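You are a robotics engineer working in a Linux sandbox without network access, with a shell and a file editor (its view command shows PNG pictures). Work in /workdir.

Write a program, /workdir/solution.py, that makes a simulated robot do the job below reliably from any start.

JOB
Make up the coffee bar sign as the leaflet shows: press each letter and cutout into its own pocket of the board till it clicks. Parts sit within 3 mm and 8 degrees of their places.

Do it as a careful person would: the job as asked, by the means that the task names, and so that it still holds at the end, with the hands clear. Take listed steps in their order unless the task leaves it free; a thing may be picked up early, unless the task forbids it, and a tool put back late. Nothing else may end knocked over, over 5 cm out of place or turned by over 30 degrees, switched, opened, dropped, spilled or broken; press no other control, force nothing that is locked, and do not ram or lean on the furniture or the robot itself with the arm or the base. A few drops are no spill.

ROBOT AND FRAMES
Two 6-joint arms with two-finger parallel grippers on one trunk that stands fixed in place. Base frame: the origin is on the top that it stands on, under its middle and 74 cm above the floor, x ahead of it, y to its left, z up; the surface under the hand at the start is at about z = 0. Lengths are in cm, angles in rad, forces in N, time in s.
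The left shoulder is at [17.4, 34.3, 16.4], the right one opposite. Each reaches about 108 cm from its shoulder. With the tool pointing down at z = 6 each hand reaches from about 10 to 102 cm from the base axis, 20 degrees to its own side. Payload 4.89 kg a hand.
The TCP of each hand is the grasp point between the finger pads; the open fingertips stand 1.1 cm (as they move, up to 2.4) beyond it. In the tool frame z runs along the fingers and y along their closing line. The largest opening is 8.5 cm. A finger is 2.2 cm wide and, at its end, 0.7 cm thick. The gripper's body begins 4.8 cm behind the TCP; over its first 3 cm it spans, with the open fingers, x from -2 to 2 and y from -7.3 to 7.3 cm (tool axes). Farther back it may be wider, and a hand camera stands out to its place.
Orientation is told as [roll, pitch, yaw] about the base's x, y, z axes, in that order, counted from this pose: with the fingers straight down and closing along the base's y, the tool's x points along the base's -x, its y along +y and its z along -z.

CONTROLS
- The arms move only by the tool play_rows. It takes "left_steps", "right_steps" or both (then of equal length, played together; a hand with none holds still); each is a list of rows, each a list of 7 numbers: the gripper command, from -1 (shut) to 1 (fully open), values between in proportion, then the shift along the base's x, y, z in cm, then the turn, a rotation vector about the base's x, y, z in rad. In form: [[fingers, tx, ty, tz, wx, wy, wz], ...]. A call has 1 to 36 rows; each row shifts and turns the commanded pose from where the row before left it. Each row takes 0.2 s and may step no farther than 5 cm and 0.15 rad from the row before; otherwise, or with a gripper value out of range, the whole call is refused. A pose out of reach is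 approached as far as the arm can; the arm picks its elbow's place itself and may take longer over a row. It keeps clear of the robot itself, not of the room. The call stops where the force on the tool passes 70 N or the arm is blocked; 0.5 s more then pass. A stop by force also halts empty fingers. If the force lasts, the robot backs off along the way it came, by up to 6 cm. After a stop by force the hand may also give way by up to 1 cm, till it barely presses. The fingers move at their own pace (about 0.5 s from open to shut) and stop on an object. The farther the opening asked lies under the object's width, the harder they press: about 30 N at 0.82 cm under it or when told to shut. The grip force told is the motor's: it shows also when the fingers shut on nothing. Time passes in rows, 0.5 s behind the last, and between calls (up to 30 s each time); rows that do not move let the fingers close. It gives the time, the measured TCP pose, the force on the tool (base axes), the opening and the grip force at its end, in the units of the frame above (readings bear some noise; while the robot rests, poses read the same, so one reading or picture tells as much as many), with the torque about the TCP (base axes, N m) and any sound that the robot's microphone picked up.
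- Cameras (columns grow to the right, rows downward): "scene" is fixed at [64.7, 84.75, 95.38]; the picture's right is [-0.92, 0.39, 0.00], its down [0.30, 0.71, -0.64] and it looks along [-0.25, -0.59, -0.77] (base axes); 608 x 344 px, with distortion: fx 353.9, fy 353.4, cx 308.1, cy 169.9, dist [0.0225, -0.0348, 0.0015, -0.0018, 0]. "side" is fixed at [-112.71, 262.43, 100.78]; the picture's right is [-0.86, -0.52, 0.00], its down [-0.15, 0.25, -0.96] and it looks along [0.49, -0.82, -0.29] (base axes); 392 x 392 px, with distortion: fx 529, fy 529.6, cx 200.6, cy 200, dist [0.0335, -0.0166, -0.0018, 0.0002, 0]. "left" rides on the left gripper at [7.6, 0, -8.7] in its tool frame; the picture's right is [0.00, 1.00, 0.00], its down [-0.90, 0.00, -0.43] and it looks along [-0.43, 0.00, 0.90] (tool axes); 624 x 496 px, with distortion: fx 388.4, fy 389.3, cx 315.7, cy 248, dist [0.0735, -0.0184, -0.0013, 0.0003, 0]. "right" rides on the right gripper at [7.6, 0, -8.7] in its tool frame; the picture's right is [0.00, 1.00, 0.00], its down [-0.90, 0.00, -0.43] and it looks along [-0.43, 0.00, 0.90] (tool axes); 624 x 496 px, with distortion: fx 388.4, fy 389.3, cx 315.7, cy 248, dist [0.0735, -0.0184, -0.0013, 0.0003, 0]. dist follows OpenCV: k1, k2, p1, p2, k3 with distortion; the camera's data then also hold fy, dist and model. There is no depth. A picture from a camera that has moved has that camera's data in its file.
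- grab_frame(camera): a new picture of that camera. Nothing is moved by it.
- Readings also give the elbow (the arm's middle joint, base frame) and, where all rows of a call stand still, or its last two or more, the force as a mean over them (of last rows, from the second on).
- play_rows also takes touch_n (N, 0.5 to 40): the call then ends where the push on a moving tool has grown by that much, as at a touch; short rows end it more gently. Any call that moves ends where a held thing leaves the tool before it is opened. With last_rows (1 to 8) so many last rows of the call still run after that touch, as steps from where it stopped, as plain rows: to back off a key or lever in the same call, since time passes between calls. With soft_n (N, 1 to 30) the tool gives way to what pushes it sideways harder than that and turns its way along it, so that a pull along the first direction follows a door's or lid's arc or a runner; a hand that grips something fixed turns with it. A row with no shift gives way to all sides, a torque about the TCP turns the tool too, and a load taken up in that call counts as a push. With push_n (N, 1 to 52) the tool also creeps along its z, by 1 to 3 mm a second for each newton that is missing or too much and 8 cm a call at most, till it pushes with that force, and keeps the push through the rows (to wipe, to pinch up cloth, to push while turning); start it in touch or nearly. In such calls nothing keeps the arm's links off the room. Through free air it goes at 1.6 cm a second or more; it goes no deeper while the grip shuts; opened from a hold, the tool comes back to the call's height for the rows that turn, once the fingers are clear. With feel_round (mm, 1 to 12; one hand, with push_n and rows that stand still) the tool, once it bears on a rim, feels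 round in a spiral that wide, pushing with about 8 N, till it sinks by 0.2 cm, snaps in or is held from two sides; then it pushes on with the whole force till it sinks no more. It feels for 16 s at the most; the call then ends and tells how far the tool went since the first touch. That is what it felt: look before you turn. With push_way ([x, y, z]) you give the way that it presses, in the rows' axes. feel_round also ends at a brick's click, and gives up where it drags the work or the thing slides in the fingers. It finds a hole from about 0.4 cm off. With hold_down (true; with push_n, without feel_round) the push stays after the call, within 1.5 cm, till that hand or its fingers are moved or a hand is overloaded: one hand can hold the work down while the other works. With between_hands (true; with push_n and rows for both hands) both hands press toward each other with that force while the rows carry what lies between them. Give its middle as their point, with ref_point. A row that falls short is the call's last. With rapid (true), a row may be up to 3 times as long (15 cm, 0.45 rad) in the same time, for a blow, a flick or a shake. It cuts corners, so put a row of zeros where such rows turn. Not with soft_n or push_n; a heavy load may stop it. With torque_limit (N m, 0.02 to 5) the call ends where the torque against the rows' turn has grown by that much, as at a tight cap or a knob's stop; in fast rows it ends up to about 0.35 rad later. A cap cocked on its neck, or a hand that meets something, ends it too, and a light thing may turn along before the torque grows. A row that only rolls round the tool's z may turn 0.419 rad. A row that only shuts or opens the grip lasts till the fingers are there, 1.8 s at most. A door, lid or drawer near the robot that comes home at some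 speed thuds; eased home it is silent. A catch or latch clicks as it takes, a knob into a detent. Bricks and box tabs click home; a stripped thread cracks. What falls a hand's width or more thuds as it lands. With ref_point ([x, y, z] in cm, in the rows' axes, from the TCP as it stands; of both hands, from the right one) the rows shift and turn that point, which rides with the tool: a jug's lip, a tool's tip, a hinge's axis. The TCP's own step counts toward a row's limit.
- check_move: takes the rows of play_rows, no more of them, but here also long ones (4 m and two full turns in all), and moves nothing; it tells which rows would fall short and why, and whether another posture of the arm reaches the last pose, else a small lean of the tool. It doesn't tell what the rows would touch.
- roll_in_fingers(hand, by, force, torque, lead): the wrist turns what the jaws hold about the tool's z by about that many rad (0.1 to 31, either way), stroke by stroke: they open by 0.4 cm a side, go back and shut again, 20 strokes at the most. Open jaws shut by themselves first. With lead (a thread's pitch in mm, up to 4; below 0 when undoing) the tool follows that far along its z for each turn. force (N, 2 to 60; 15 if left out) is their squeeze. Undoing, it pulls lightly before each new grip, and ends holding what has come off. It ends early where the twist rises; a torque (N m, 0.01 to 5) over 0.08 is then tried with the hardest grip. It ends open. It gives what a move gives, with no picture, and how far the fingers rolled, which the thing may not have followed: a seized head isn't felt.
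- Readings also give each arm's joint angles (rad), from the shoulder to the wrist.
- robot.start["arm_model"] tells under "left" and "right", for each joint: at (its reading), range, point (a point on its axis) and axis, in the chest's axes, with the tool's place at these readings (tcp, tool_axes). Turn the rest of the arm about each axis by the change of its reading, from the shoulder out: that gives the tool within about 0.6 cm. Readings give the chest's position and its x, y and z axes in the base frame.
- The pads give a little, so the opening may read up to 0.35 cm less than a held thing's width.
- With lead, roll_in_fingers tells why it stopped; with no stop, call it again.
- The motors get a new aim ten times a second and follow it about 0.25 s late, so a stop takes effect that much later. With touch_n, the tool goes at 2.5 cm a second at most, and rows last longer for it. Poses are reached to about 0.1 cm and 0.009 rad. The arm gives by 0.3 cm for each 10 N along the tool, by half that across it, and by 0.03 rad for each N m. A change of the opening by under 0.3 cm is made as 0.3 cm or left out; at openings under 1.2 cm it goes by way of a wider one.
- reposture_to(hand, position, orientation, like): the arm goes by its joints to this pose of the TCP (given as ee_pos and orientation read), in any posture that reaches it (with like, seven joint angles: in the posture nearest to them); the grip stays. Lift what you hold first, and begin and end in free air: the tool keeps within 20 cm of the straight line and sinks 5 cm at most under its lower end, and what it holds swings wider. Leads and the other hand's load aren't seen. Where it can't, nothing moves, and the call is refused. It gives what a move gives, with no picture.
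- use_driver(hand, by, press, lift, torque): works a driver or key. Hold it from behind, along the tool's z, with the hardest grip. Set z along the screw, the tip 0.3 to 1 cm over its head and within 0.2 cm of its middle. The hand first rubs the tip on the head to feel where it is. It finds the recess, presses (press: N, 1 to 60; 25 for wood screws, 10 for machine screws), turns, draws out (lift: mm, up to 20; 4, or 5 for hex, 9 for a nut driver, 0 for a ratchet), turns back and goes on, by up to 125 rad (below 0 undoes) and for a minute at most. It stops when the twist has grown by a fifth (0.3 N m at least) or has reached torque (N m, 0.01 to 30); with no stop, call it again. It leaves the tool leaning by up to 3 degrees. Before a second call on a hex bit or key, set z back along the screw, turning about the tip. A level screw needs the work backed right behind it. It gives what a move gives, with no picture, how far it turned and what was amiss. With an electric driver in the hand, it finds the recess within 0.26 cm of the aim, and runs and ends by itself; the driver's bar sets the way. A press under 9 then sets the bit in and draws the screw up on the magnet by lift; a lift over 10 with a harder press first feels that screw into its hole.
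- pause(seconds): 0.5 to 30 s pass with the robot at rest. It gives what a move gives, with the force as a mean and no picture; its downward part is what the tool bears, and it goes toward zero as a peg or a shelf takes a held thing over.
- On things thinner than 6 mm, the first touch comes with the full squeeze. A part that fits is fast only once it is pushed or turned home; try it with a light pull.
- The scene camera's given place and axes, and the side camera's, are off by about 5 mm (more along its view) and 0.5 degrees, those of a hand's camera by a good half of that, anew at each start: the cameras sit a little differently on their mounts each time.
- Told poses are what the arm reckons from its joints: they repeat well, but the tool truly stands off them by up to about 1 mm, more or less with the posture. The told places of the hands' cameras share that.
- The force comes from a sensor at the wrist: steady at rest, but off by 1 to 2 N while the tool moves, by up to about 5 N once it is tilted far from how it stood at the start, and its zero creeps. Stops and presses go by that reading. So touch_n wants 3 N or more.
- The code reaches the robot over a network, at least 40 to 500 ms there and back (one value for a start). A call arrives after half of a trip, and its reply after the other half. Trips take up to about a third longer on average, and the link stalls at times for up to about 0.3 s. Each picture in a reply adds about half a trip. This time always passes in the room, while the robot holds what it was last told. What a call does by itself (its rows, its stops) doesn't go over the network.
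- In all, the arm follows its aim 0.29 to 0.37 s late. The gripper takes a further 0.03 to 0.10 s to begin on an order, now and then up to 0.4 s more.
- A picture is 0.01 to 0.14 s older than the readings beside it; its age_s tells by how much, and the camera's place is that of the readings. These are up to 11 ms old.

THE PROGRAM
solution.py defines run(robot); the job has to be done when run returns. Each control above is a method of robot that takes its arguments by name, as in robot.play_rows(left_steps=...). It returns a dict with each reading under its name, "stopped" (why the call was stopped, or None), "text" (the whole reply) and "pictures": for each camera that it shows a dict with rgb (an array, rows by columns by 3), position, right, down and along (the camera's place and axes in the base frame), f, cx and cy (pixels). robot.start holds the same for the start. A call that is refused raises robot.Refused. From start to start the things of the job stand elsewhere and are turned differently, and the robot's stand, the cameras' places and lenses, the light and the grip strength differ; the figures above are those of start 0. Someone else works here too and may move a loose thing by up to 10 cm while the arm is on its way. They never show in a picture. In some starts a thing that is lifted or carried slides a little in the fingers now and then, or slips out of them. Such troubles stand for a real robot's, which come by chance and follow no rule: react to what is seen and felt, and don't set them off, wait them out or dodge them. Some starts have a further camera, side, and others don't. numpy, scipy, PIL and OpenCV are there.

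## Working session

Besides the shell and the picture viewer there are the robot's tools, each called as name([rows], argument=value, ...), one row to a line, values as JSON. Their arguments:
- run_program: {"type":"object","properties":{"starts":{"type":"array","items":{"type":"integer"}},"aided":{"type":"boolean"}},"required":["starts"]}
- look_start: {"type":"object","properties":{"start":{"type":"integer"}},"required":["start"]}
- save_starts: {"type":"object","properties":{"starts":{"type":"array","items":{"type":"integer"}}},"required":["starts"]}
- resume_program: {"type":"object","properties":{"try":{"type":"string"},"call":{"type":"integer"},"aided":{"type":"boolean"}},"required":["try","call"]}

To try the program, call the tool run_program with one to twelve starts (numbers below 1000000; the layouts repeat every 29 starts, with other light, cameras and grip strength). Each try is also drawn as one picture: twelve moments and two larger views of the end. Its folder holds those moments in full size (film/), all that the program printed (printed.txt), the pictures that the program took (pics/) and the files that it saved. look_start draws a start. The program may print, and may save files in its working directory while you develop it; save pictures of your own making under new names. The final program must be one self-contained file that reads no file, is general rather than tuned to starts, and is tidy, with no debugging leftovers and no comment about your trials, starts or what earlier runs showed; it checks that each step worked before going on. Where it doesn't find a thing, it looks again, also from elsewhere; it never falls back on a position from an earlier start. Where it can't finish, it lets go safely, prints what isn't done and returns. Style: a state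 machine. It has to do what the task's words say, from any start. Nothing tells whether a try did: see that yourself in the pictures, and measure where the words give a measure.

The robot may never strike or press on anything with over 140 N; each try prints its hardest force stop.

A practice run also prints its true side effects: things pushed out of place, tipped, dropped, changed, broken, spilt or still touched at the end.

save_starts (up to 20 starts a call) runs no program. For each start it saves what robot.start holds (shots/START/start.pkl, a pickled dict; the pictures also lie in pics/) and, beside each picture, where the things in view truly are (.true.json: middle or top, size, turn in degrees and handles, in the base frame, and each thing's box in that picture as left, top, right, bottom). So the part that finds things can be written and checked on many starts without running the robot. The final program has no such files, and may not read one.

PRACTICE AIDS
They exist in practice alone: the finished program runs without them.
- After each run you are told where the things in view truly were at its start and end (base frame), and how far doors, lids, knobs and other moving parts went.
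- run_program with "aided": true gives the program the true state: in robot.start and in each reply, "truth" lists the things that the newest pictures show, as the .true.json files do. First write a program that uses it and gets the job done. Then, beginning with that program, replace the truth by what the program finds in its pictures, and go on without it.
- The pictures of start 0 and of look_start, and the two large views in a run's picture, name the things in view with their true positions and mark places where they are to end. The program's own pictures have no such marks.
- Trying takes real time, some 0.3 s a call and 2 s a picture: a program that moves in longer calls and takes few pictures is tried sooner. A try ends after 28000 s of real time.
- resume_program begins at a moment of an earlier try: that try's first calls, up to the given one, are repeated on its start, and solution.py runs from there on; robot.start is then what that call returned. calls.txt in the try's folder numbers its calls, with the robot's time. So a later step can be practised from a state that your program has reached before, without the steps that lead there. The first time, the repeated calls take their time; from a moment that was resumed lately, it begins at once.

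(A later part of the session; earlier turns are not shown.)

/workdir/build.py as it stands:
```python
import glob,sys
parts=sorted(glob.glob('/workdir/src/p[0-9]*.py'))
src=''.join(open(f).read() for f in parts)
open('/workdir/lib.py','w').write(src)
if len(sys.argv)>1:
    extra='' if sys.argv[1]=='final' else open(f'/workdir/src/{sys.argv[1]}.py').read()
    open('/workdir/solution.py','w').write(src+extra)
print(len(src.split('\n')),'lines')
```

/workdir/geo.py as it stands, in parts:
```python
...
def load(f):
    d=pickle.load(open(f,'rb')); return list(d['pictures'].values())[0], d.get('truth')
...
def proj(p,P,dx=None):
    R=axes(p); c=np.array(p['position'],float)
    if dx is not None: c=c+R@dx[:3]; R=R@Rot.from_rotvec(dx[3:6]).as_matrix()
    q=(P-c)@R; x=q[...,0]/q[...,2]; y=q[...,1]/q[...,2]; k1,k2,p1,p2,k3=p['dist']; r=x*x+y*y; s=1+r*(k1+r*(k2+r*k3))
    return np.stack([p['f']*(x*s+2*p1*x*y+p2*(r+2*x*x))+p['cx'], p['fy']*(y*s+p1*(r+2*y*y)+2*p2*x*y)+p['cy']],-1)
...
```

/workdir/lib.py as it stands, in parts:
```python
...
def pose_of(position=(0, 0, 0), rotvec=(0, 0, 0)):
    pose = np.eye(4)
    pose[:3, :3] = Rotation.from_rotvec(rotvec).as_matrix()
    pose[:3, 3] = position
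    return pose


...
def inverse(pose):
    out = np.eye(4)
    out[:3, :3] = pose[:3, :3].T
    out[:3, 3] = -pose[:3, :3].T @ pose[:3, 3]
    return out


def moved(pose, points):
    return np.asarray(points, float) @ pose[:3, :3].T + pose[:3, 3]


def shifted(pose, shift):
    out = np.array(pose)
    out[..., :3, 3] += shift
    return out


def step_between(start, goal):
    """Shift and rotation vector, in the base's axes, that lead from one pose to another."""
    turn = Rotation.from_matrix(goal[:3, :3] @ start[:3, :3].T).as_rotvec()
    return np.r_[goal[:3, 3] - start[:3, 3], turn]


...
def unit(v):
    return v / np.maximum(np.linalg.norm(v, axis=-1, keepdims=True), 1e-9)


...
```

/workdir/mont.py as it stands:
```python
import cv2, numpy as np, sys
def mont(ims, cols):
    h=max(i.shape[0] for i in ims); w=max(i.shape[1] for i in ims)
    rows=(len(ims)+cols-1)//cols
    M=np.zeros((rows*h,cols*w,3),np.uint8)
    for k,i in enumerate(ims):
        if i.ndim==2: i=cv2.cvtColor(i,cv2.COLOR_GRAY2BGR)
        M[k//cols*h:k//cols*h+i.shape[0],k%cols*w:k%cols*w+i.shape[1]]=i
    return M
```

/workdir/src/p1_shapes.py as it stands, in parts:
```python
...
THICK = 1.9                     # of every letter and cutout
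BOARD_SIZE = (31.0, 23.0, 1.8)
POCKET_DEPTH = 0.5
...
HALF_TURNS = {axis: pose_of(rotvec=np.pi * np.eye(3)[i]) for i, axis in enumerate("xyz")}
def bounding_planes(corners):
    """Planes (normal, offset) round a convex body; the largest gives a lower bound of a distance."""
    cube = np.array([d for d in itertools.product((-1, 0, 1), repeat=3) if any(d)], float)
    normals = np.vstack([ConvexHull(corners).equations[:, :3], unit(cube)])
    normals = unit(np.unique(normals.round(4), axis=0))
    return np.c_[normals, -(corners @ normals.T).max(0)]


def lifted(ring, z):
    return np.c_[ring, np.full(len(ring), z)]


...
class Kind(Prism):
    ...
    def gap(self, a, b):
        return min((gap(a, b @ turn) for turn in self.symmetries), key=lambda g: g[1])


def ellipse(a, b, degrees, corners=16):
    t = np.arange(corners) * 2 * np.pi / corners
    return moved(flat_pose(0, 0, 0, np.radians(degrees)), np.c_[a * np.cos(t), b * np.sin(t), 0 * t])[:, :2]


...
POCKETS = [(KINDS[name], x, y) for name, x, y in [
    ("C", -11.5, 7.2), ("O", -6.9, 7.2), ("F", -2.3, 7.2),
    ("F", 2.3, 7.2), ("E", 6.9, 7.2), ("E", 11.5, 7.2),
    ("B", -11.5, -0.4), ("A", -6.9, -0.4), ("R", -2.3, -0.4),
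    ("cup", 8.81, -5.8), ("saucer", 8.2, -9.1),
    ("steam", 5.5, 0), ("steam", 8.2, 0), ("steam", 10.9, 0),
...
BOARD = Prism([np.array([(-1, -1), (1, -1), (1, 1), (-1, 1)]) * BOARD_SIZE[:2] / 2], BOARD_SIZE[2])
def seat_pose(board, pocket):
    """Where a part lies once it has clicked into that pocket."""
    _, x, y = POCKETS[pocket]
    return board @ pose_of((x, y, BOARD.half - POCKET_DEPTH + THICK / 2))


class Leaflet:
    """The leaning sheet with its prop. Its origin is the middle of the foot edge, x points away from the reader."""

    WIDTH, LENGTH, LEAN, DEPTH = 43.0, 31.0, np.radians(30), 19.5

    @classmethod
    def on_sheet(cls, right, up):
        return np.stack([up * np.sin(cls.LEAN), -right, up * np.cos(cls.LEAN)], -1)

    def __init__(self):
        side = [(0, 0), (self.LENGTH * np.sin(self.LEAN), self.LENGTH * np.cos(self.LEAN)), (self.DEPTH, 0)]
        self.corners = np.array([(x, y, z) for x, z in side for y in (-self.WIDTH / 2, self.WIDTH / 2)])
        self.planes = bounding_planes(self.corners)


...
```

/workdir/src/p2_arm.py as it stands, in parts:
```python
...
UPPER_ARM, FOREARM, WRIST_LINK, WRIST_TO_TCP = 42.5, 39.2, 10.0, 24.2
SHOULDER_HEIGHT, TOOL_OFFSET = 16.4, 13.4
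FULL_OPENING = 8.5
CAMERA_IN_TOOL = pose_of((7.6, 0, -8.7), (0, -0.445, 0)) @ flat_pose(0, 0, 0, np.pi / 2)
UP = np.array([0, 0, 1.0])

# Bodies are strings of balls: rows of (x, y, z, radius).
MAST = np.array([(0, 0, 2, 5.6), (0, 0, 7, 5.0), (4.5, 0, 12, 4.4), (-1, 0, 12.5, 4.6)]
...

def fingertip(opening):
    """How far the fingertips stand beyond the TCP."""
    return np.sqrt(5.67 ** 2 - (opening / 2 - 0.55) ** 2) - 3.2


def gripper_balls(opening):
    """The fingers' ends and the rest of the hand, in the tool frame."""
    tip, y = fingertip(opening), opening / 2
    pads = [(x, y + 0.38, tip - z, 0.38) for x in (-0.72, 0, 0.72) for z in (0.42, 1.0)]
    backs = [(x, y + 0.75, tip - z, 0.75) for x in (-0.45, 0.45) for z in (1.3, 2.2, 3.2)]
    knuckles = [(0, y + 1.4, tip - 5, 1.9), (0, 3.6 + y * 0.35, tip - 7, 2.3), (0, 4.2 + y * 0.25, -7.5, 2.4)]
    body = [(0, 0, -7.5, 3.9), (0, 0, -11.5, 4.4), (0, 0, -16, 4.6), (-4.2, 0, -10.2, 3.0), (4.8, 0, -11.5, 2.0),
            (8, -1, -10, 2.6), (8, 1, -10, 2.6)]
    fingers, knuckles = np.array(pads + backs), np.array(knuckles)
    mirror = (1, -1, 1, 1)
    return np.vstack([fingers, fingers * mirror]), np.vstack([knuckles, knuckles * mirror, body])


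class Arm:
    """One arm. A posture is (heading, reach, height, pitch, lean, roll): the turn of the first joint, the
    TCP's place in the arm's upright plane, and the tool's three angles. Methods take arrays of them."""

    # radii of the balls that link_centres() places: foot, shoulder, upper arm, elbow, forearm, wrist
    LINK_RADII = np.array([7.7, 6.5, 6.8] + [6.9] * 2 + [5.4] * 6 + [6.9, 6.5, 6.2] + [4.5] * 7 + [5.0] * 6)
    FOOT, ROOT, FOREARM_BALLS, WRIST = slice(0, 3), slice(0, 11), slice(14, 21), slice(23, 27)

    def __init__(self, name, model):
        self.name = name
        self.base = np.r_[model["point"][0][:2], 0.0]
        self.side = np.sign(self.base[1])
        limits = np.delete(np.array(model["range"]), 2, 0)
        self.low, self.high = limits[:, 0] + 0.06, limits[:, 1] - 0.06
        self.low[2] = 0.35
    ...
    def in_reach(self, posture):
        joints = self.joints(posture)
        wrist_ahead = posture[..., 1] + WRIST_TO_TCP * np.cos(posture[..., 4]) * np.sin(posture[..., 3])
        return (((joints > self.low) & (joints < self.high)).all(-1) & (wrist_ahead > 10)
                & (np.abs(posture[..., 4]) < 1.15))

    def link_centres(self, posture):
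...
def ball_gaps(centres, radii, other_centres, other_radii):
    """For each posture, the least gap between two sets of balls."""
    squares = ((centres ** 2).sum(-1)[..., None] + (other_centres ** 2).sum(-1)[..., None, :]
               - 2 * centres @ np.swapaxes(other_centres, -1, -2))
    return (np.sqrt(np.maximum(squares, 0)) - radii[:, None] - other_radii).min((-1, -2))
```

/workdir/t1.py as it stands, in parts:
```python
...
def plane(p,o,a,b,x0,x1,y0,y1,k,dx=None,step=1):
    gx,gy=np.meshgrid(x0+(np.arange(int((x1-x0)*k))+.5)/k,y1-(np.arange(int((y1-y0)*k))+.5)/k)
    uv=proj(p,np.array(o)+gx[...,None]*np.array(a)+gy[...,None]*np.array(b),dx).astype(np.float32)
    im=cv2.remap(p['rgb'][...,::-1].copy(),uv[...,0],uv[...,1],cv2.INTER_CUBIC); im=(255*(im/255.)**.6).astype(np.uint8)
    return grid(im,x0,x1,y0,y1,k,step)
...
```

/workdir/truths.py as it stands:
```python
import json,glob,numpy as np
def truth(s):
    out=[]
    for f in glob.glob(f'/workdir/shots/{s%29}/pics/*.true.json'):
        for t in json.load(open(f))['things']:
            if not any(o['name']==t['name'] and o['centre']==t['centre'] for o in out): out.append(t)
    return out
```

View /workdir/v/a.png

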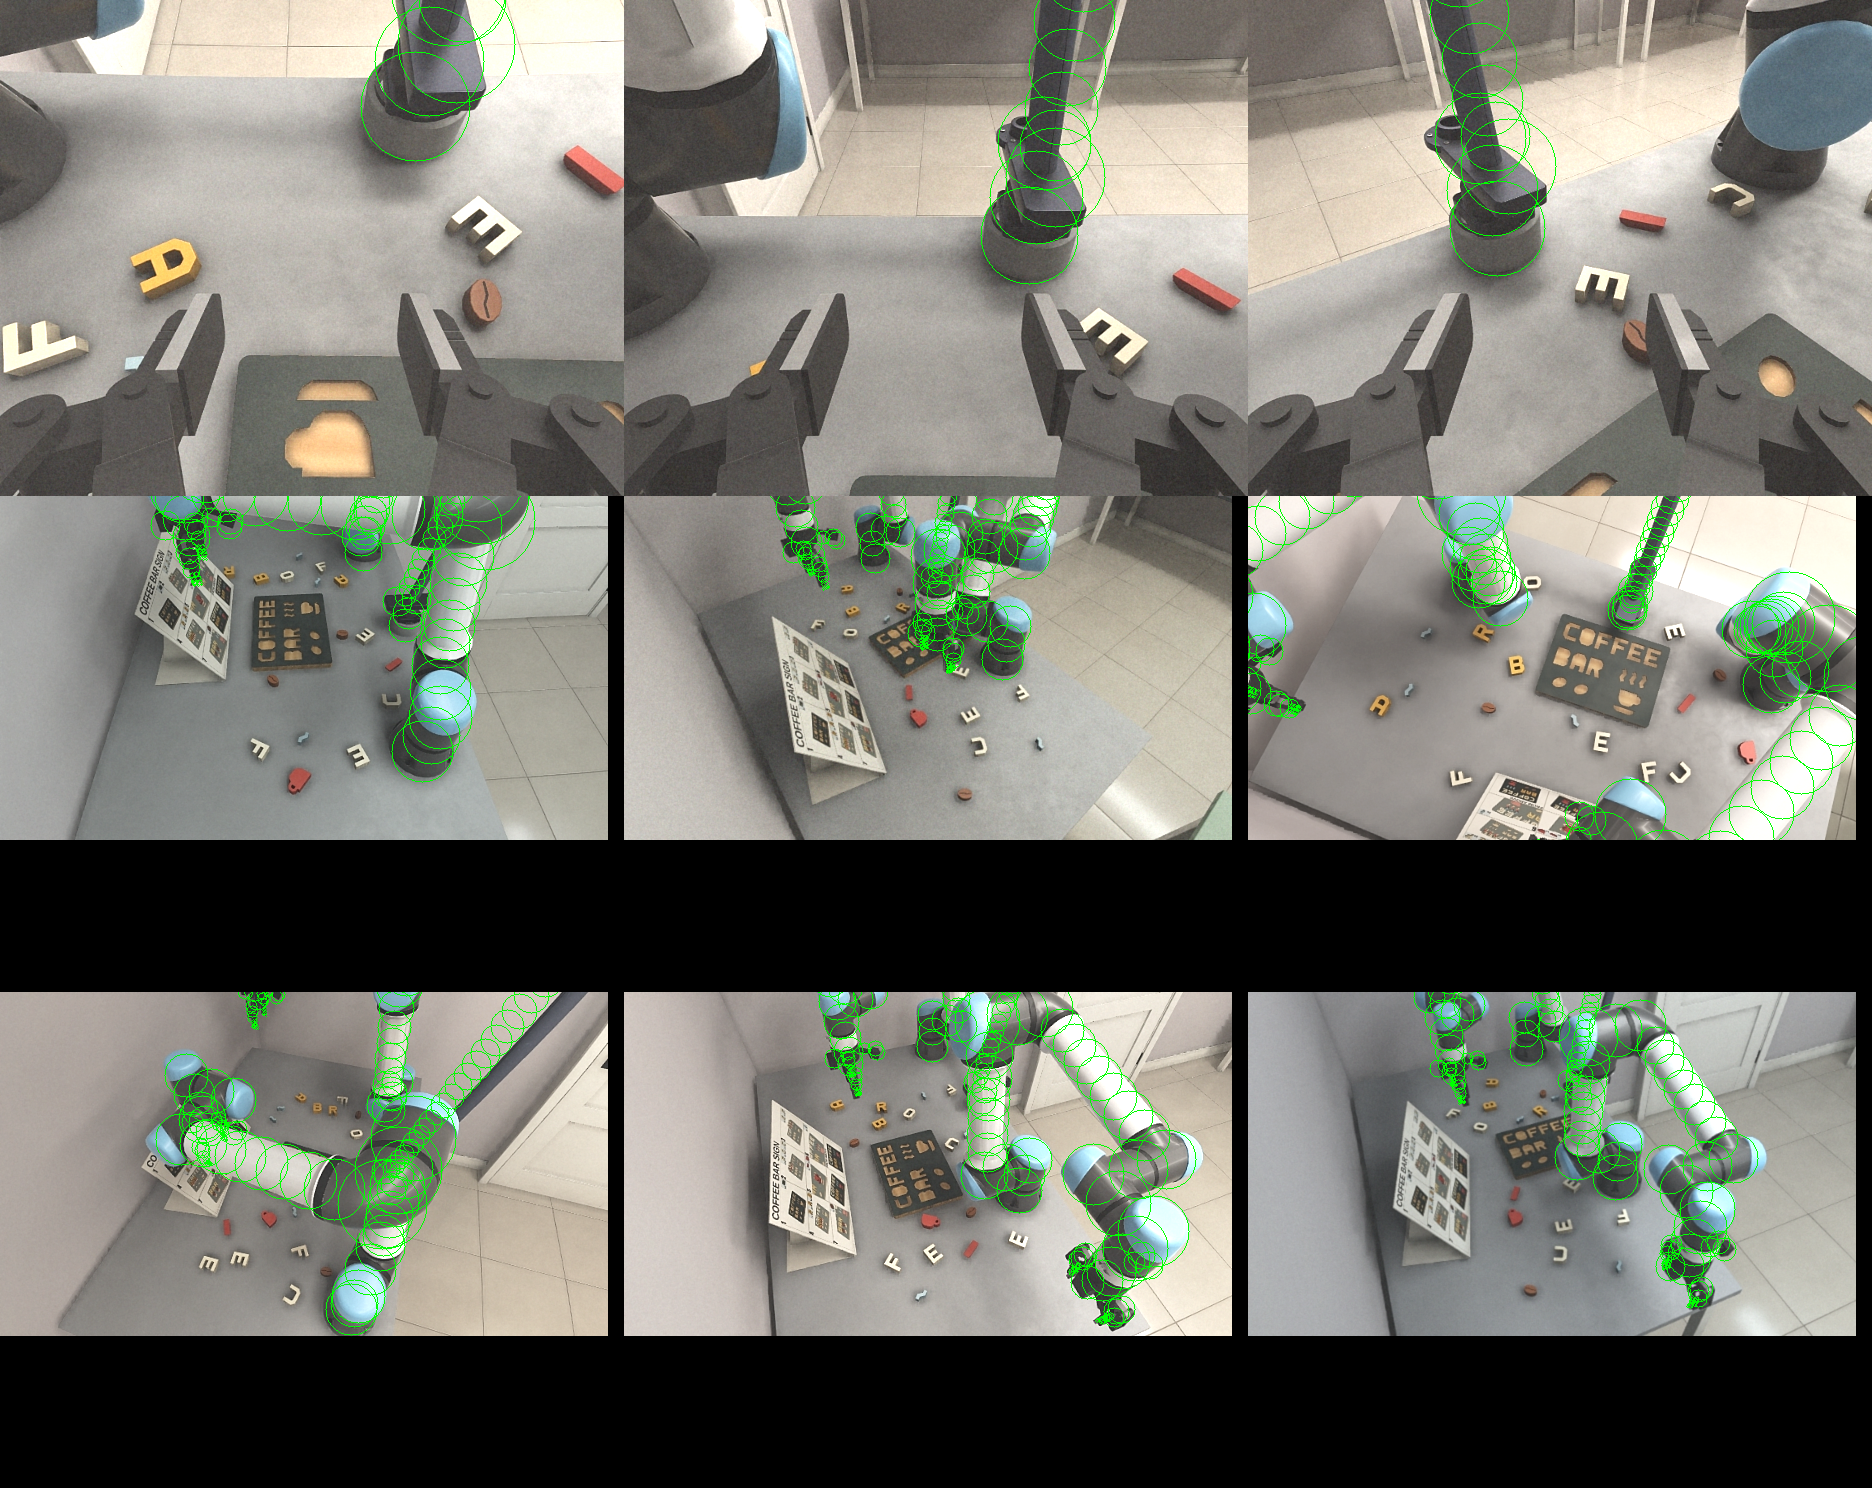

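```bash
cd /workdir; python - <<'E'
import cv2,glob,numpy as np,geo
from mont import mont
from truths import truth
for s in (11,17,10,15): print(s,[ (t['centre'],t['yaw']) for t in truth(s) if 'board' in t['name']])
ims=[]
for f,(x0,y0) in zip(sorted(glob.glob('runs/005_start3/pole*.pkl')),[(330,0),(330,100),(150,90)]):
    p=geo.load(f)[0]; im=cv2.convertScaleAbs(p['rgb'][...,::-1],alpha=2.2)[y0:y0+200,x0:x0+170]
    im=cv2.resize(im,None,fx=4,fy=4,interpolation=cv2.INTER_CUBIC)
    for u in range(0,170,20): cv2.putText(im,str(u+x0),(u*4,12),0,.4,(0,0,255)); cv2.line(im,(u*4,0),(u*4,800),(255,200,0),1)
    for v in range(0,200,20): cv2.putText(im,str(v+y0),(0,v*4),0,.4,(0,0,255)); cv2.line(im,(0,v*4),(800,v*4),(255,200,0),1)
    ims.append(im)
cv2.imwrite('v/a.png',mont(ims,3))
E
```

```text
11 [([22.0, 16.8, 0.9], 180.0)]
17 [([18.5, -0.6, 0.9], 92.0)]
10 [([31.0, -17.8, 0.9], -2.0)]
15 [([31.0, 20.5, 0.9], -165.0)]
```

View /workdir/v/a.png

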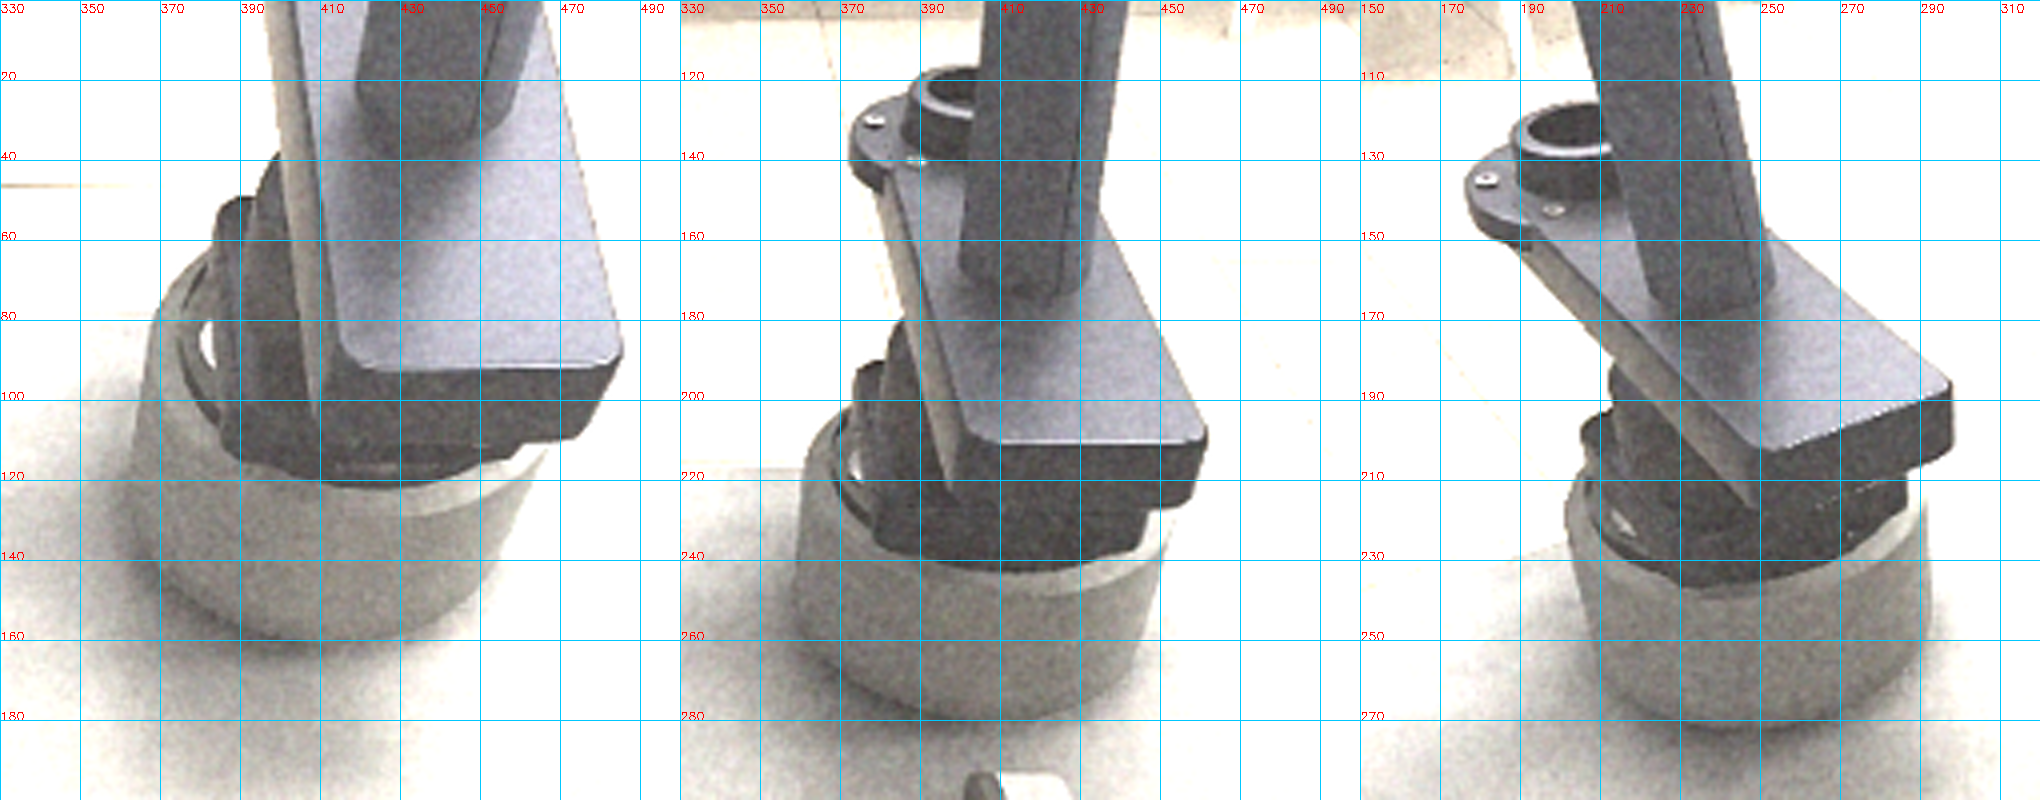

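```bash
cd /workdir; python - <<'E'
import cv2,glob,numpy as np,geo,pickle
from scipy.optimize import least_squares
ps=[geo.load(f)[0] for f in sorted(glob.glob('runs/005_start3/pole*.pkl'))]
dx=np.array([0.2,0.09,-0.42,0,0,0])
# symmetric pairs: left (-y) and right (+y) corner
def sym(obs,x0):
    def r(x):
        out=[]
        for p,o in zip(ps,obs):
            for sg,uv in zip((-1,1),o):
                if uv is not None: out+=list(geo.proj(p,np.array([x[0],sg*x[1],x[2]]),dx)-uv)
        return out
    s=least_squares(r,x0); print(s.x.round(2),np.abs(s.fun).max().round(1))
sym([[(416,92),(487,91)],[(403,211),(463,210)],[(249,204),(300,186)]],[8,2,12])
sym([[(409,110),(476,110)],[(398,227),(458,227)],[(249,220),(300,203)]],[8,2,10])
sym([[(419,25),(458,23)],[(400,167),(433,166)],[(222,163),(254,158)]],[2,1.5,14])
sym([[None,None],[(381,141),None],[(192,147),None]],[-3,2.5,14])
# foot
for p,uvs in zip(ps,[[(400,164),(363,135)],[(403,282),(358,255)],[(248,272),(293,243),(207,250)]]):
    for uv in uvs:
        s=least_squares(lambda x:geo.proj(p,np.r_[x,0],dx)-uv,[4,0]); print(s.x.round(1),np.hypot(*s.x).round(1),end=' ')
for p,uvs in zip(ps,[[(425,128)],[(418,249)],[(245,240)]]):
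    for uv in uvs:
        s=least_squares(lambda x:geo.proj(p,np.r_[5*np.cos(x[0]),5*np.sin(x[0]),x[1]],dx)-uv,[0,5]); print('top',s.x.round(1),end=' ')
print()
# mast centre line in the plane y=0
def onplane(p,uv):
    s=least_squares(lambda x:geo.proj(p,np.array([x[0],0,x[1]]))-uv,[0,20]); return s.x.round(1)
print(onplane(ps[1],(437,5)),onplane(ps[2],(199,5)),onplane(ps[2],(225,90)))
p=pickle.load(open('shots/21/start.pkl','rb'))['pictures']['scene']
print([onplane(p,uv) for uv in [(546,10),(500,58),(462,98)]])
E
```

```text
[ 7.44  2.56 10.61] 1.2
[7.18 2.63 8.63] 1.7
[ 0.06  1.61 10.62] 2.2
[-5.57  2.74 10.55] 1.2
[ 5.6 -1.4] 5.7 [ 1.8 -4.9] 5.2 [ 5.5 -0.6] 5.6 [ 1.2 -5.1] 5.2 [ 4.6 -2.7] 5.3 [3.2 4. ] 5.1 [-1.3 -4.9] 5.1 top [0.  4.4] top [0.1 4.2] top [-0.5  4.3] 
[-4.1 23.2] [-3.8 22.9] [-1.1 17. ]
[array([-11.6,  70.3]), array([-8.7, 60.2]), array([-5.6, 49.3])]
```

```bash
cd /workdir; python - <<'E'
import re
s=open('src/p2_arm.py').read()
a=s.index('# Bodies are strings'); b=s.index('def fingertip')
s=s[:a].rstrip()+'\n\n\n'+s[b:]
s=s.replace('''"""The fingers' ends and the rest of the hand, in the tool frame."""''','''"""The fingers' ends and the rest of the hand as rows of (x, y, z, radius) in the tool frame."""''')
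s=s.replace("FOOT, ROOT, FOREARM_BALLS, WRIST = slice(0, 3), slice(0, 11), slice(14, 21), slice(23, 27)","MOVING, ROOT, FORE, WRIST = slice(3, 27), slice(0, 11), slice(14, 22), slice(23, 27)")
open('src/p2_arm.py','w').write(s)
s=open('src/p1_shapes.py').read()
a=s.index('class Leaflet')
s=s[:a]+'''class Solid:
    """A convex obstacle."""

    def __init__(self, corners):
        self.corners = np.array(corners, float)
        self.radius = np.linalg.norm(self.corners, axis=1).max()
        self.planes = bounding_planes(self.corners)


# The leaflet leans on a prop. Its origin is the middle of the foot edge; x points away from the reader.
LEAFLET_WIDTH, LEAFLET_LENGTH, LEAFLET_LEAN = 43.0, 31.0, np.radians(30)
LEAFLET = Solid([(x, y, z) for y in (-LEAFLET_WIDTH / 2, LEAFLET_WIDTH / 2) for x, z in
                 [(0, 0), (LEAFLET_LENGTH * np.sin(LEAFLET_LEAN), LEAFLET_LENGTH * np.cos(LEAFLET_LEAN)), (19.5, 0)]])

# The robot's mast between the arms: foot, plate and pole.
MAST = [Solid(np.vstack([lifted(ellipse(r, r, 0), z) for r, z in ((5.3, 0), (5.3, 4.4), (4.5, 8.6))])),
        Solid(list(itertools.product((-11, 7.5), (-2.8, 2.8), (8.5, 10.7)))),
        Solid([(x - 0.19 * h, y, 10 + h) for x in (-3.5, 2) for y in (-2, 2) for h in (0, 90)])]
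'''
open('src/p1_shapes.py','w').write(s)
E
cat > src/p3_room.py <<'E'


# ---------------------------------------------------------------- what stands where

ROW_SHIFT, ROW_TURN = 4.6, 0.14
BACK_WALL = 76.0
MARGIN = 0.7                    # kept from walls, the leaflet and the robot itself


class Part:
    def __init__(self, kind, pose, quality=1.0):
        self.kind, self.pose, self.quality = kind, pose, quality

    def heights(self):
        z = moved(self.pose, self.kind.corners)[:, 2]
        return z.min(), z.max()


def solid_gaps(body, pose, centres, radii):
    """For each set of balls, the least gap to a convex body."""
    gaps = np.linalg.norm(centres - pose[:3, 3], axis=-1) - body.radius - radii
    near = gaps < 3
    local = moved(inverse(pose), centres[near])
    gaps[near] = ((local @ body.planes[:, :3].T + body.planes[:, 3]).max(-1)
                  - np.broadcast_to(radii, near.shape)[near])
    return gaps.min(-1)


class Room:
    """What is known of the surroundings, and which postures and ways are free."""

    def __init__(self, arms):
        self.arms = arms
        self.board = None
        self.leaflet = None
        self.loose = []
        self.filled = set()
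        self.right_wall = -57.0

    def other(self, arm):
        return next(a for a in self.arms if a is not arm)

    def seated(self):
        return [Part(POCKETS[i][0], seat_pose(self.board, i)) for i in sorted(self.filled)]

    def low_things(self, but=None):
        things = [(part.kind, part.pose) for part in self.loose if part is not but]
        if self.board is not None:
            things += [(BOARD, self.board)] + [(part.kind, part.pose) for part in self.seated()]
        return things

    def tall_things(self):
        return [(solid, np.eye(4)) for solid in MAST] + ([] if self.leaflet is None else [(LEAFLET, self.leaflet)])

    def travel_height(self):
        """Above this, nothing that lies on the table is met."""
        if self.leaflet is None:
            return 0.0
        return 0.9 + max([BOARD_SIZE[2] - POCKET_DEPTH + THICK] + [part.heights()[1] for part in self.loose])

    def clearance(self, arm, postures, opening, travelling=False, load=None, but=None, other=None):
        """For each posture the room to spare, below zero where it is blocked or out of reach.

        `load` holds the corners of a held part in the tool frame, `other` the other arm's posture."""
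        spare = np.full(len(postures), -10.0)
        reached = arm.in_reach(postures)
        if not reached.any():
            return spare
        fingers, hand = gripper_balls(opening)
        carried = np.zeros((0, 4)) if load is None else np.c_[load, np.zeros(len(load))]
        balls = np.vstack([hand, fingers, carried])
        poses, links = arm.pose(postures[reached]), arm.link_centres(postures[reached])
        tool = balls[:, :3] @ np.swapaxes(poses[:, :3, :3], 1, 2) + poses[:, None, :3, 3]
        centres = np.concatenate([links[:, arm.MOVING], tool], 1)
        radii = np.r_[arm.LINK_RADII[arm.MOVING], balls[:, 3]]
        second = self.other(arm)
        second = second.balls(second.parked if other is None else other)
        gaps = [(BACK_WALL - centres[..., 0] - radii).min(1), (centres[..., 1] - radii - self.right_wall).min(1),
                ball_gaps(centres, radii, second[:, :3], second[:, 3]),
                ball_gaps(tool, balls[:, 3], links[:, arm.ROOT], arm.LINK_RADII[arm.ROOT]),
                ball_gaps(tool, balls[:, 3], links[:, arm.FORE], arm.LINK_RADII[arm.FORE]),
                ball_gaps(links[:, arm.WRIST], arm.LINK_RADII[arm.WRIST], links[:, arm.ROOT],
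                          arm.LINK_RADII[arm.ROOT])]
        gaps += [solid_gaps(body, pose, centres, radii) for body, pose in self.tall_things()]
        gaps = [np.min(gaps, 0) - MARGIN]
        if travelling:
            gaps.append((centres[..., 2] - radii).min(1) - self.travel_height())
        else:
            radii = radii + np.where(radii > 1, 0.4, 0.08)
            gaps.append((centres[..., 2] - radii).min(1))
            gaps += [solid_gaps(body, pose, centres, radii) for body, pose in self.low_things(but)]
        spare[reached] = np.min(gaps, 0)
        return spare

    def route(self, arm, start, goal, opening, load=None, other=None):
        """Postures that lead freely from start to goal when passed straight, or None."""
        def spare(postures):
            return self.clearance(arm, postures, opening, True, load, other=other)

        ends = np.minimum(spare(np.array([start, goal])) - 0.05, 0)
        if ends[1] < -0.5:
            return None

        def free(way):
            for i, (a, b) in enumerate(zip(way, way[1:])):
                share = np.linspace(0, 1, 3 + int(3 * row_count(a, b)))
                allowed = np.minimum((i == 0) * ends[0] * (1 - share ** 2), (i == len(way) - 2) * ends[1] * share)
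                if (spare(a + share[:, None] * (b - a)) < allowed).any():
                    return False
            return True

        if free([start, goal]):
            return [start, goal]
        random = np.random.default_rng(0)
        spread = np.array([0.3, 10, 10, 0.25, 0.25, 0.5])
        rise = np.array([0, 0, 1.0, 0, 0, 0])
        ways = [[start + a * rise, goal + b * rise] for a in (3, 10, 20, 32) for b in (3, 10, 20, 32)]
        for size in np.linspace(0.2, 2.0, 500):
            shares = np.sort(random.random(1 + (random.random() < 0.6)) * 1.4 - 0.2).clip(0, 1)
            ways.append([start + s * (goal - start) + size * (random.normal(size=6) * spread + 6 * rise)
                         for s in shares])
        usable = iter(spare(np.array([via for way in ways for via in way])) > 0.3)
        ways = [[start, *way, goal] for way in ways if all([next(usable) for _ in way])]
        ways.sort(key=lambda way: sum(row_count(a, b) + 2 for a, b in zip(way, way[1:])))
        return next((way for way in ways if free(way)), None)


def row_count(a, b):
    """About how many rows the straight way between two postures takes."""
    d = b - a
    sweep = d[..., 0] * np.hypot((a[..., 1] + b[..., 1]) / 2, TOOL_OFFSET)
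    shift = np.sqrt(sweep ** 2 + d[..., 1] ** 2 + d[..., 2] ** 2) + WRIST_TO_TCP * np.abs(d[..., 4])
    return np.maximum(shift / ROW_SHIFT, np.linalg.norm(d[..., [0, 3, 4, 5]], axis=-1) / ROW_TURN)
E
cat > src/p4_view.py <<'E'


# ---------------------------------------------------------------- pictures

class View:
    """One picture of a hand camera. `mount` corrects the camera's told place; `hidden` marks the
    pixels in which the robot or the leaflet stands in front of the table."""

    def __init__(self, picture, mount, balls, solids):
        self.rgb = picture["rgb"]
        self.height, self.width = self.rgb.shape[:2]
        self.told = pose_of(picture["position"])
        self.told[:3, :3] = Rotation.from_matrix(np.c_[picture["right"], picture["down"], picture["along"]]).as_matrix()
        self.camera = self.told @ mount
        self.eye = self.camera[:3, 3]
        self.focal = np.array([picture["f"], picture.get("fy", picture["f"])])
        self.centre = np.array([picture["cx"], picture["cy"]])
        self.dist = np.array(picture.get("dist", np.zeros(5)), float)
        self.hidden = np.zeros((self.height, self.width), np.uint8)
        for ball in balls:
            self._hide(ball[:3] + 1.08 * ball[3] * BALL_POINTS)
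        for body, pose in solids:
            self.hide(body, pose)
        self.log = np.log(cv2.GaussianBlur(self.rgb.astype(np.float32), (0, 0), 0.7) + 10)

    def hide(self, body, pose):
        corners = moved(pose, body.corners)
        share = np.linspace(0, 1, 30)[:, None, None, None]
        self._hide((share * corners[:, None] + (1 - share) * corners).reshape(-1, 3))

    def _hide(self, points):
        local = (points - self.eye) @ self.camera[:3, :3]
        points = points[local[:, 2] > 0.6 * np.hypot(local[:, 0], local[:, 1])]
        if len(points) > 2:
            cv2.fillConvexPoly(self.hidden, cv2.convexHull(np.int32(self.project(points))), 1)

    def project(self, points):
        local = (points - self.eye) @ self.camera[:3, :3]
        flat = local[..., :2] / np.maximum(local[..., 2:], 1e-3)
        flat /= np.maximum(np.linalg.norm(flat, axis=-1, keepdims=True) / 1.7, 1)
        x, y = flat[..., 0], flat[..., 1]
        k1, k2, p1, p2, k3 = self.dist
        r = x * x + y * y
        bounded = np.minimum(r, 1.3)
        radial = 1 + bounded * (k1 + bounded * (k2 + bounded * k3))
        return np.stack([x * radial + 2 * p1 * x * y + p2 * (r + 2 * x * x),
                         y * radial + p1 * (r + 2 * y * y) + 2 * p2 * x * y], -1) * self.focal + self.centre

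    def on_level(self, pixels, z):
        """Where the rays through these pixels meet a level plane."""
        matrix = np.vstack([np.c_[np.diag(self.focal), self.centre], (0, 0, 1)])
        flat = cv2.undistortPoints(np.reshape(pixels, (-1, 1, 2)).astype(float), matrix, self.dist)[:, 0]
        rays = np.c_[flat, np.ones(len(flat))] @ self.camera[:3, :3].T
        return self.eye + rays * ((z - self.eye[2]) / np.minimum(rays[:, 2], -1e-3))[:, None]

    def sample(self, image, pixels):
        pixels = pixels.astype(np.float32)
        return cv2.remap(image, pixels[..., 0], pixels[..., 1], cv2.INTER_LINEAR, borderMode=cv2.BORDER_REPLICATE)

    def shows(self, pixels, border=2):
        u, v = np.moveaxis(np.rint(pixels).astype(int), -1, 0)
        inside = (u >= border) & (u < self.width - border) & (v >= border) & (v < self.height - border)
        return inside & (self.hidden[v.clip(0, self.height - 1), u.clip(0, self.width - 1)] == 0)


BALL_POINTS = unit(np.array([d for d in itertools.product((-2, -1, 0, 1, 2), repeat=3) if max(np.abs(d)) == 2]))
E
cat > src/p6_hands.py <<'E'


# ---------------------------------------------------------------- driving the robot

class Trouble(Exception):
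    """A step did not go as planned."""


class Hands:
    """Moves the arms, keeps their latest readings and takes pictures."""

    MAX_ROWS = 36

    def __init__(self, robot, room):
        self.robot, self.room = robot, room
        self.reading = robot.start
        self.asked = {arm: FULL_OPENING for arm in room.arms}
        self.mounts = {arm: np.eye(4) for arm in room.arms}
        self.clicked = False

    def pose(self, arm):
        pose = pose_of(self.reading[arm.name + "_ee_pos"])
        pose[:3, :3] = Rotation.from_euler("xyz", self.reading[arm.name + "_orientation"]).as_matrix()
        return pose @ HALF_TURNS["y"]

    def posture(self, arm):
        return arm.posture(self.pose(arm))

    def opening(self, arm):
        return float(np.clip(self.reading[arm.name + "_opening"], 0, FULL_OPENING))

    def lift_force(self, arm):
        return self.reading[arm.name + "_force"][2]

    def rows(self, arm, steps):
        grip = float(np.clip(2 * self.asked[arm] / FULL_OPENING - 1, -1, 1))
        return {arm.name + "_steps": [[grip, *map(float, step)] for step in steps]}

    def play(self, arm, steps, **options):
        """Plays the steps; returns why they were stopped, or None."""
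        for first in range(0, len(steps), self.MAX_ROWS):
            self.reading = self.robot.play_rows(**self.rows(arm, steps[first:first + self.MAX_ROWS]), **options)
            self.clicked |= "snap" in str(self.reading.get("heard"))
            if self.reading["stopped"]:
                break
        return self.reading["stopped"]

    def straight(self, arm, goal, pace=ROW_SHIFT, **options):
        step = step_between(self.pose(arm), goal)
        count = int(max(np.linalg.norm(step[:3]) / pace, np.linalg.norm(step[3:]) / ROW_TURN)) + 1
        return self.play(arm, [step / count] * count, **options)

    def rise(self, arm, by, pace=2.0):
        return self.straight(arm, shifted(self.pose(arm), by * UP), pace)

    def grip(self, arm, opening):
        self.asked[arm] = opening
        self.play(arm, [np.zeros(6)])

    def travel(self, arm, goal, load=None):
        """Goes to a posture round whatever is in the way; returns why it was stopped, or None."""
        opening = self.opening(arm) if load is not None else max(self.opening(arm), self.asked[arm])
        way = self.room.route(arm, self.posture(arm), goal, opening, load, self.posture(self.room.other(arm)))
        if way is None:
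            raise Trouble(f"no free way for the {arm.name} arm")
        poses = [self.pose(arm)]
        for a, b in zip(way, way[1:]):
            fine = arm.pose(np.linspace(a, b, 60))
            used = np.r_[0, np.cumsum([max(np.divide(gap(p, q), (ROW_SHIFT, ROW_TURN))) for p, q in zip(fine, fine[1:])])]
            pace = np.r_[0.5, np.ones(max(0, int(np.ceil(used[-1] - 1)))), 0.5]
            shares = np.interp(np.cumsum(pace) / pace.sum() * used[-1], used, np.linspace(0, 1, 60))
            poses += list(arm.pose(a + shares[:, None] * (b - a)))
            poses.append(poses[-1])
        return self.play(arm, [step_between(p, q) for p, q in zip(poses, poses[1:-1])])

    def park(self, arm):
        if row_count(self.posture(arm), arm.parked) > 0.3:
            self.asked[arm] = FULL_OPENING
            self.travel(arm, arm.parked)

    def look(self, arm, picture=None):
        picture = picture or self.robot.grab_frame(camera=arm.name)["pictures"][arm.name]
        balls = np.vstack([a.balls(self.posture(a), self.opening(a)) for a in self.room.arms])
        eye = moved(self.pose(arm), CAMERA_IN_TOOL[:3, 3])
        balls = balls[np.linalg.norm(balls[:, :3] - eye, axis=1) > balls[:, 3] + 3]
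        return View(picture, self.mounts[arm], balls, self.room.tall_things())
E
cat > src/p7_scout.py <<'E'


# ---------------------------------------------------------------- where to look

class Scout:
    """Keeps track of the patches of the table that still want a look and picks the view that shows most."""

    HIGH = 36.0

    def __init__(self, room):
        self.room = room
        self.cells = np.array([(x, y, 1.0) for x in range(-6, 70, 4) for y in range(-78, 82, 4)])
        self.wanted = np.zeros(len(self.cells))
        self.views = []
        for arm in room.arms:
            postures = np.array([(-arm.side * turn, reach, self.HIGH, pitch, lean, roll)
                                 for turn in np.arange(-1.2, 1.6, 0.3) for reach in (30, 42, 54)
                                 for pitch, lean, roll in [(0.25, 0, 0), (0.75, 0, 0), (0.3, 0.4, 0), (0.7, 0.5, 0),
                                                           (0.7, -0.4, 0), (0, 0, 1.5), (0, 0, -1.5)]])
            self.views += [(arm, posture, self._in_sight(arm, posture))
                           for posture in postures[arm.in_reach(postures)]]

    def _in_sight(self, arm, posture):
        camera = arm.pose(posture) @ CAMERA_IN_TOOL
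        local = moved(inverse(camera), self.cells)
        right, down = (local[:, :2] / np.maximum(local[:, 2:], 1e-3)).T
        seen = (np.abs(right) < 0.72) & (down > -0.56) & (down < np.where(np.abs(right) < 0.17, 0.5, 0.05))
        seen &= self._sharp(camera[:3, 3])
        second = self.room.other(arm)
        links = np.vstack([arm.link_centres(posture)[arm.ROOT], second.link_centres(second.parked)[arm.ROOT]])
        links -= camera[:3, 3]
        along = unit(self.cells - camera[:3, 3]) @ links.T
        missed = (links ** 2).sum(1) - along ** 2 > (np.tile(arm.LINK_RADII[arm.ROOT], 2) + 1.5) ** 2
        return seen & (missed | (along < 0)).all(1)

    def _sharp(self, eye):
        distance = np.linalg.norm(self.cells - eye, axis=1)
        return (distance < 62) & (eye[2] / distance > 0.68)

    def want(self, centre, spread):
        """Starts afresh, with the patches round a place wanted most."""
        self.wanted = np.exp(-0.5 * (np.linalg.norm(self.cells[:, :2] - centre[:2], axis=1) / spread) ** 2) + 1e-3

    def note(self, view):
        around = self.cells[:, None] + np.array([(2.5, 0, 0), (-2.5, 0, 0), (0, 2.5, 0), (0, -2.5, 0)])
        self.wanted[view.shows(view.project(around)).all(1) & self._sharp(view.eye)] *= 0.03

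    def best_views(self, now):
        """(arm, posture) by their worth; `now` holds the arms' postures. Each one handed out counts as used."""
        free = np.zeros(len(self.views), bool)
        for arm in self.room.arms:
            own = np.array([view[0] is arm for view in self.views])
            postures = np.array([view[1] for view in self.views])[own]
            free[own] = self.room.clearance(arm, postures, FULL_OPENING, travelling=True) > 0.5
        worth = []
        for arm, posture, seen in self.views:
            second = self.room.other(arm)
            rows = row_count(now[arm], posture) + row_count(now[second], second.parked)
            worth.append(self.wanted[seen].sum() / (30 + rows))
        for i in np.argsort(worth)[::-1]:
            if free[i]:
                arm, posture, seen = self.views[i]
                self.wanted[seen] *= 0.4
                yield arm, posture
E
cat > src/dev_survey.py <<'E'


def run(robot):
    import pickle, time
    arms = [Arm(n, robot.start["arm_model"][n]) for n in ("left", "right")]
    room = Room(arms); hands = Hands(robot, room)
    t0=time.process_time()
    scout = Scout(room); scout.want(np.array([32,0]), 45)
    print('scout',time.process_time()-t0)
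    room.right_wall=min(room.right_wall, min((b[1]-b[3]) for b in arms[1].balls(hands.posture(arms[1])))-1)
    log=[]
    for arm in arms:
        hands.straight(arm, shifted(hands.pose(arm), (0,0,38-hands.pose(arm)[2,3])))
    for arm in arms:
        print(hands.travel(arm, arm.parked))
    def shot(arm):
        pic=robot.grab_frame(camera=arm.name)["pictures"][arm.name]
        log.append((arm.name,pic,{k:v for k,v in hands.reading.items() if k not in ('pictures','truth','text')}))
        return hands.look(arm,pic)
    for i in range(7):
        for arm, posture in scout.best_views({a: hands.posture(a) for a in arms}):
            hands.park(room.other(arm))
            st=hands.travel(arm, posture)
            print(i,arm.name,posture.round(2),st,hands.reading['time_s'],np.round(gap(hands.pose(arm),arm.pose(posture)),3),scout.wanted.sum().round(1))
            scout.note(shot(arm))
            break
    pickle.dump(log,open('survey.pkl','wb'))
E
python build.py dev_survey
cat > fake.py <<'E'
import pickle,numpy as np
from scipy.spatial.transform import Rotation as Rot
class Fake:
    class Refused(Exception): pass
    def __init__(s,n):
        s.start=pickle.load(open(f'/workdir/shots/{n}/start.pkl','rb')); s.r=dict(s.start); s.t=0; s.calls=0
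    def play_rows(s,left_steps=None,right_steps=None,**k):
        r=dict(s.r); s.calls+=1
        for h,rows in (('left',left_steps),('right',right_steps)):
            if not rows: continue
            assert len(rows)<=36
            p=np.array(r[h+'_ee_pos'],float); R=Rot.from_euler('xyz',r[h+'_orientation'])
            for row in rows:
                assert np.linalg.norm(row[1:4])<=5 and np.linalg.norm(row[4:])<=.15,row
                p+=row[1:4]; R=Rot.from_rotvec(row[4:])*R
            r[h+'_ee_pos']=list(p); r[h+'_orientation']=list(R.as_euler('xyz')); r[h+'_opening']=4.25*(rows[-1][0]+1); s.t+=.2*len(rows)+.9
        r['time_s']=s.t; r['stopped']=None; s.r=r; return r
    def grab_frame(s,camera):
        p=dict(s.start['pictures'][camera]); R=Rot.from_euler('xyz',s.r[camera+'_orientation']).as_matrix()@np.diag([-1.,1,-1])
        p['position']=s.r[camera+'_ee_pos']+R@[7.6,0,-8.7]; p['right']=R@[0,1,0]; p['down']=R@[-.903,0,-.43]; p['along']=R@[-.43,0,.903]
        return {'pictures':{camera:p}}
E
cd /tmp; PYTHONPATH=/workdir python -c "
import solution,fake,time
t=time.time(); solution.run(fake.Fake(10)); print(time.time()-t)"
```

```text
744 linesTraceback (most recent call last):
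  File "<string>", line 2, in <module>
    import solution,fake,time
  File "/workdir/solution.py", line 7, in <module>
    import cv2
ModuleNotFoundError: No module named 'cv2'
```

```bash
mkdir -p /tmp/w; cd /tmp/w; python -c "
import sys; sys.path.insert(0,'/workdir')
import solution,fake,time
t=time.time(); solution.run(fake.Fake(10)); print(time.time()-t)"
```

```text
scout 0.3419508790000001
None
None
0 left [-0.6  42.   36.    0.25  0.    0.  ] None 11.899999999999999 [0. 0.] 374.7
1 right [-0.6  30.   36.    0.25  0.    0.  ] None 16.7 [0. 0.] 262.9
2 left [-0.6  42.   36.    0.75  0.    0.  ] None 21.5 [0. 0.] 195.4
3 left [-0.   54.   36.    0.25  0.    0.  ] None 24.2 [0. 0.] 154.4
4 left [ 0.3 30.  36.   0.3  0.4  0. ] None 26.7 [0. 0.] 122.9
5 right [ 0.3  30.   36.    0.75  0.    0.  ] None 31.1 [0. 0.] 93.7
6 right [ 0.   54.   36.    0.25  0.    0.  ] None 33.6 [0. 0.] 72.6
1.0501539707183838
```

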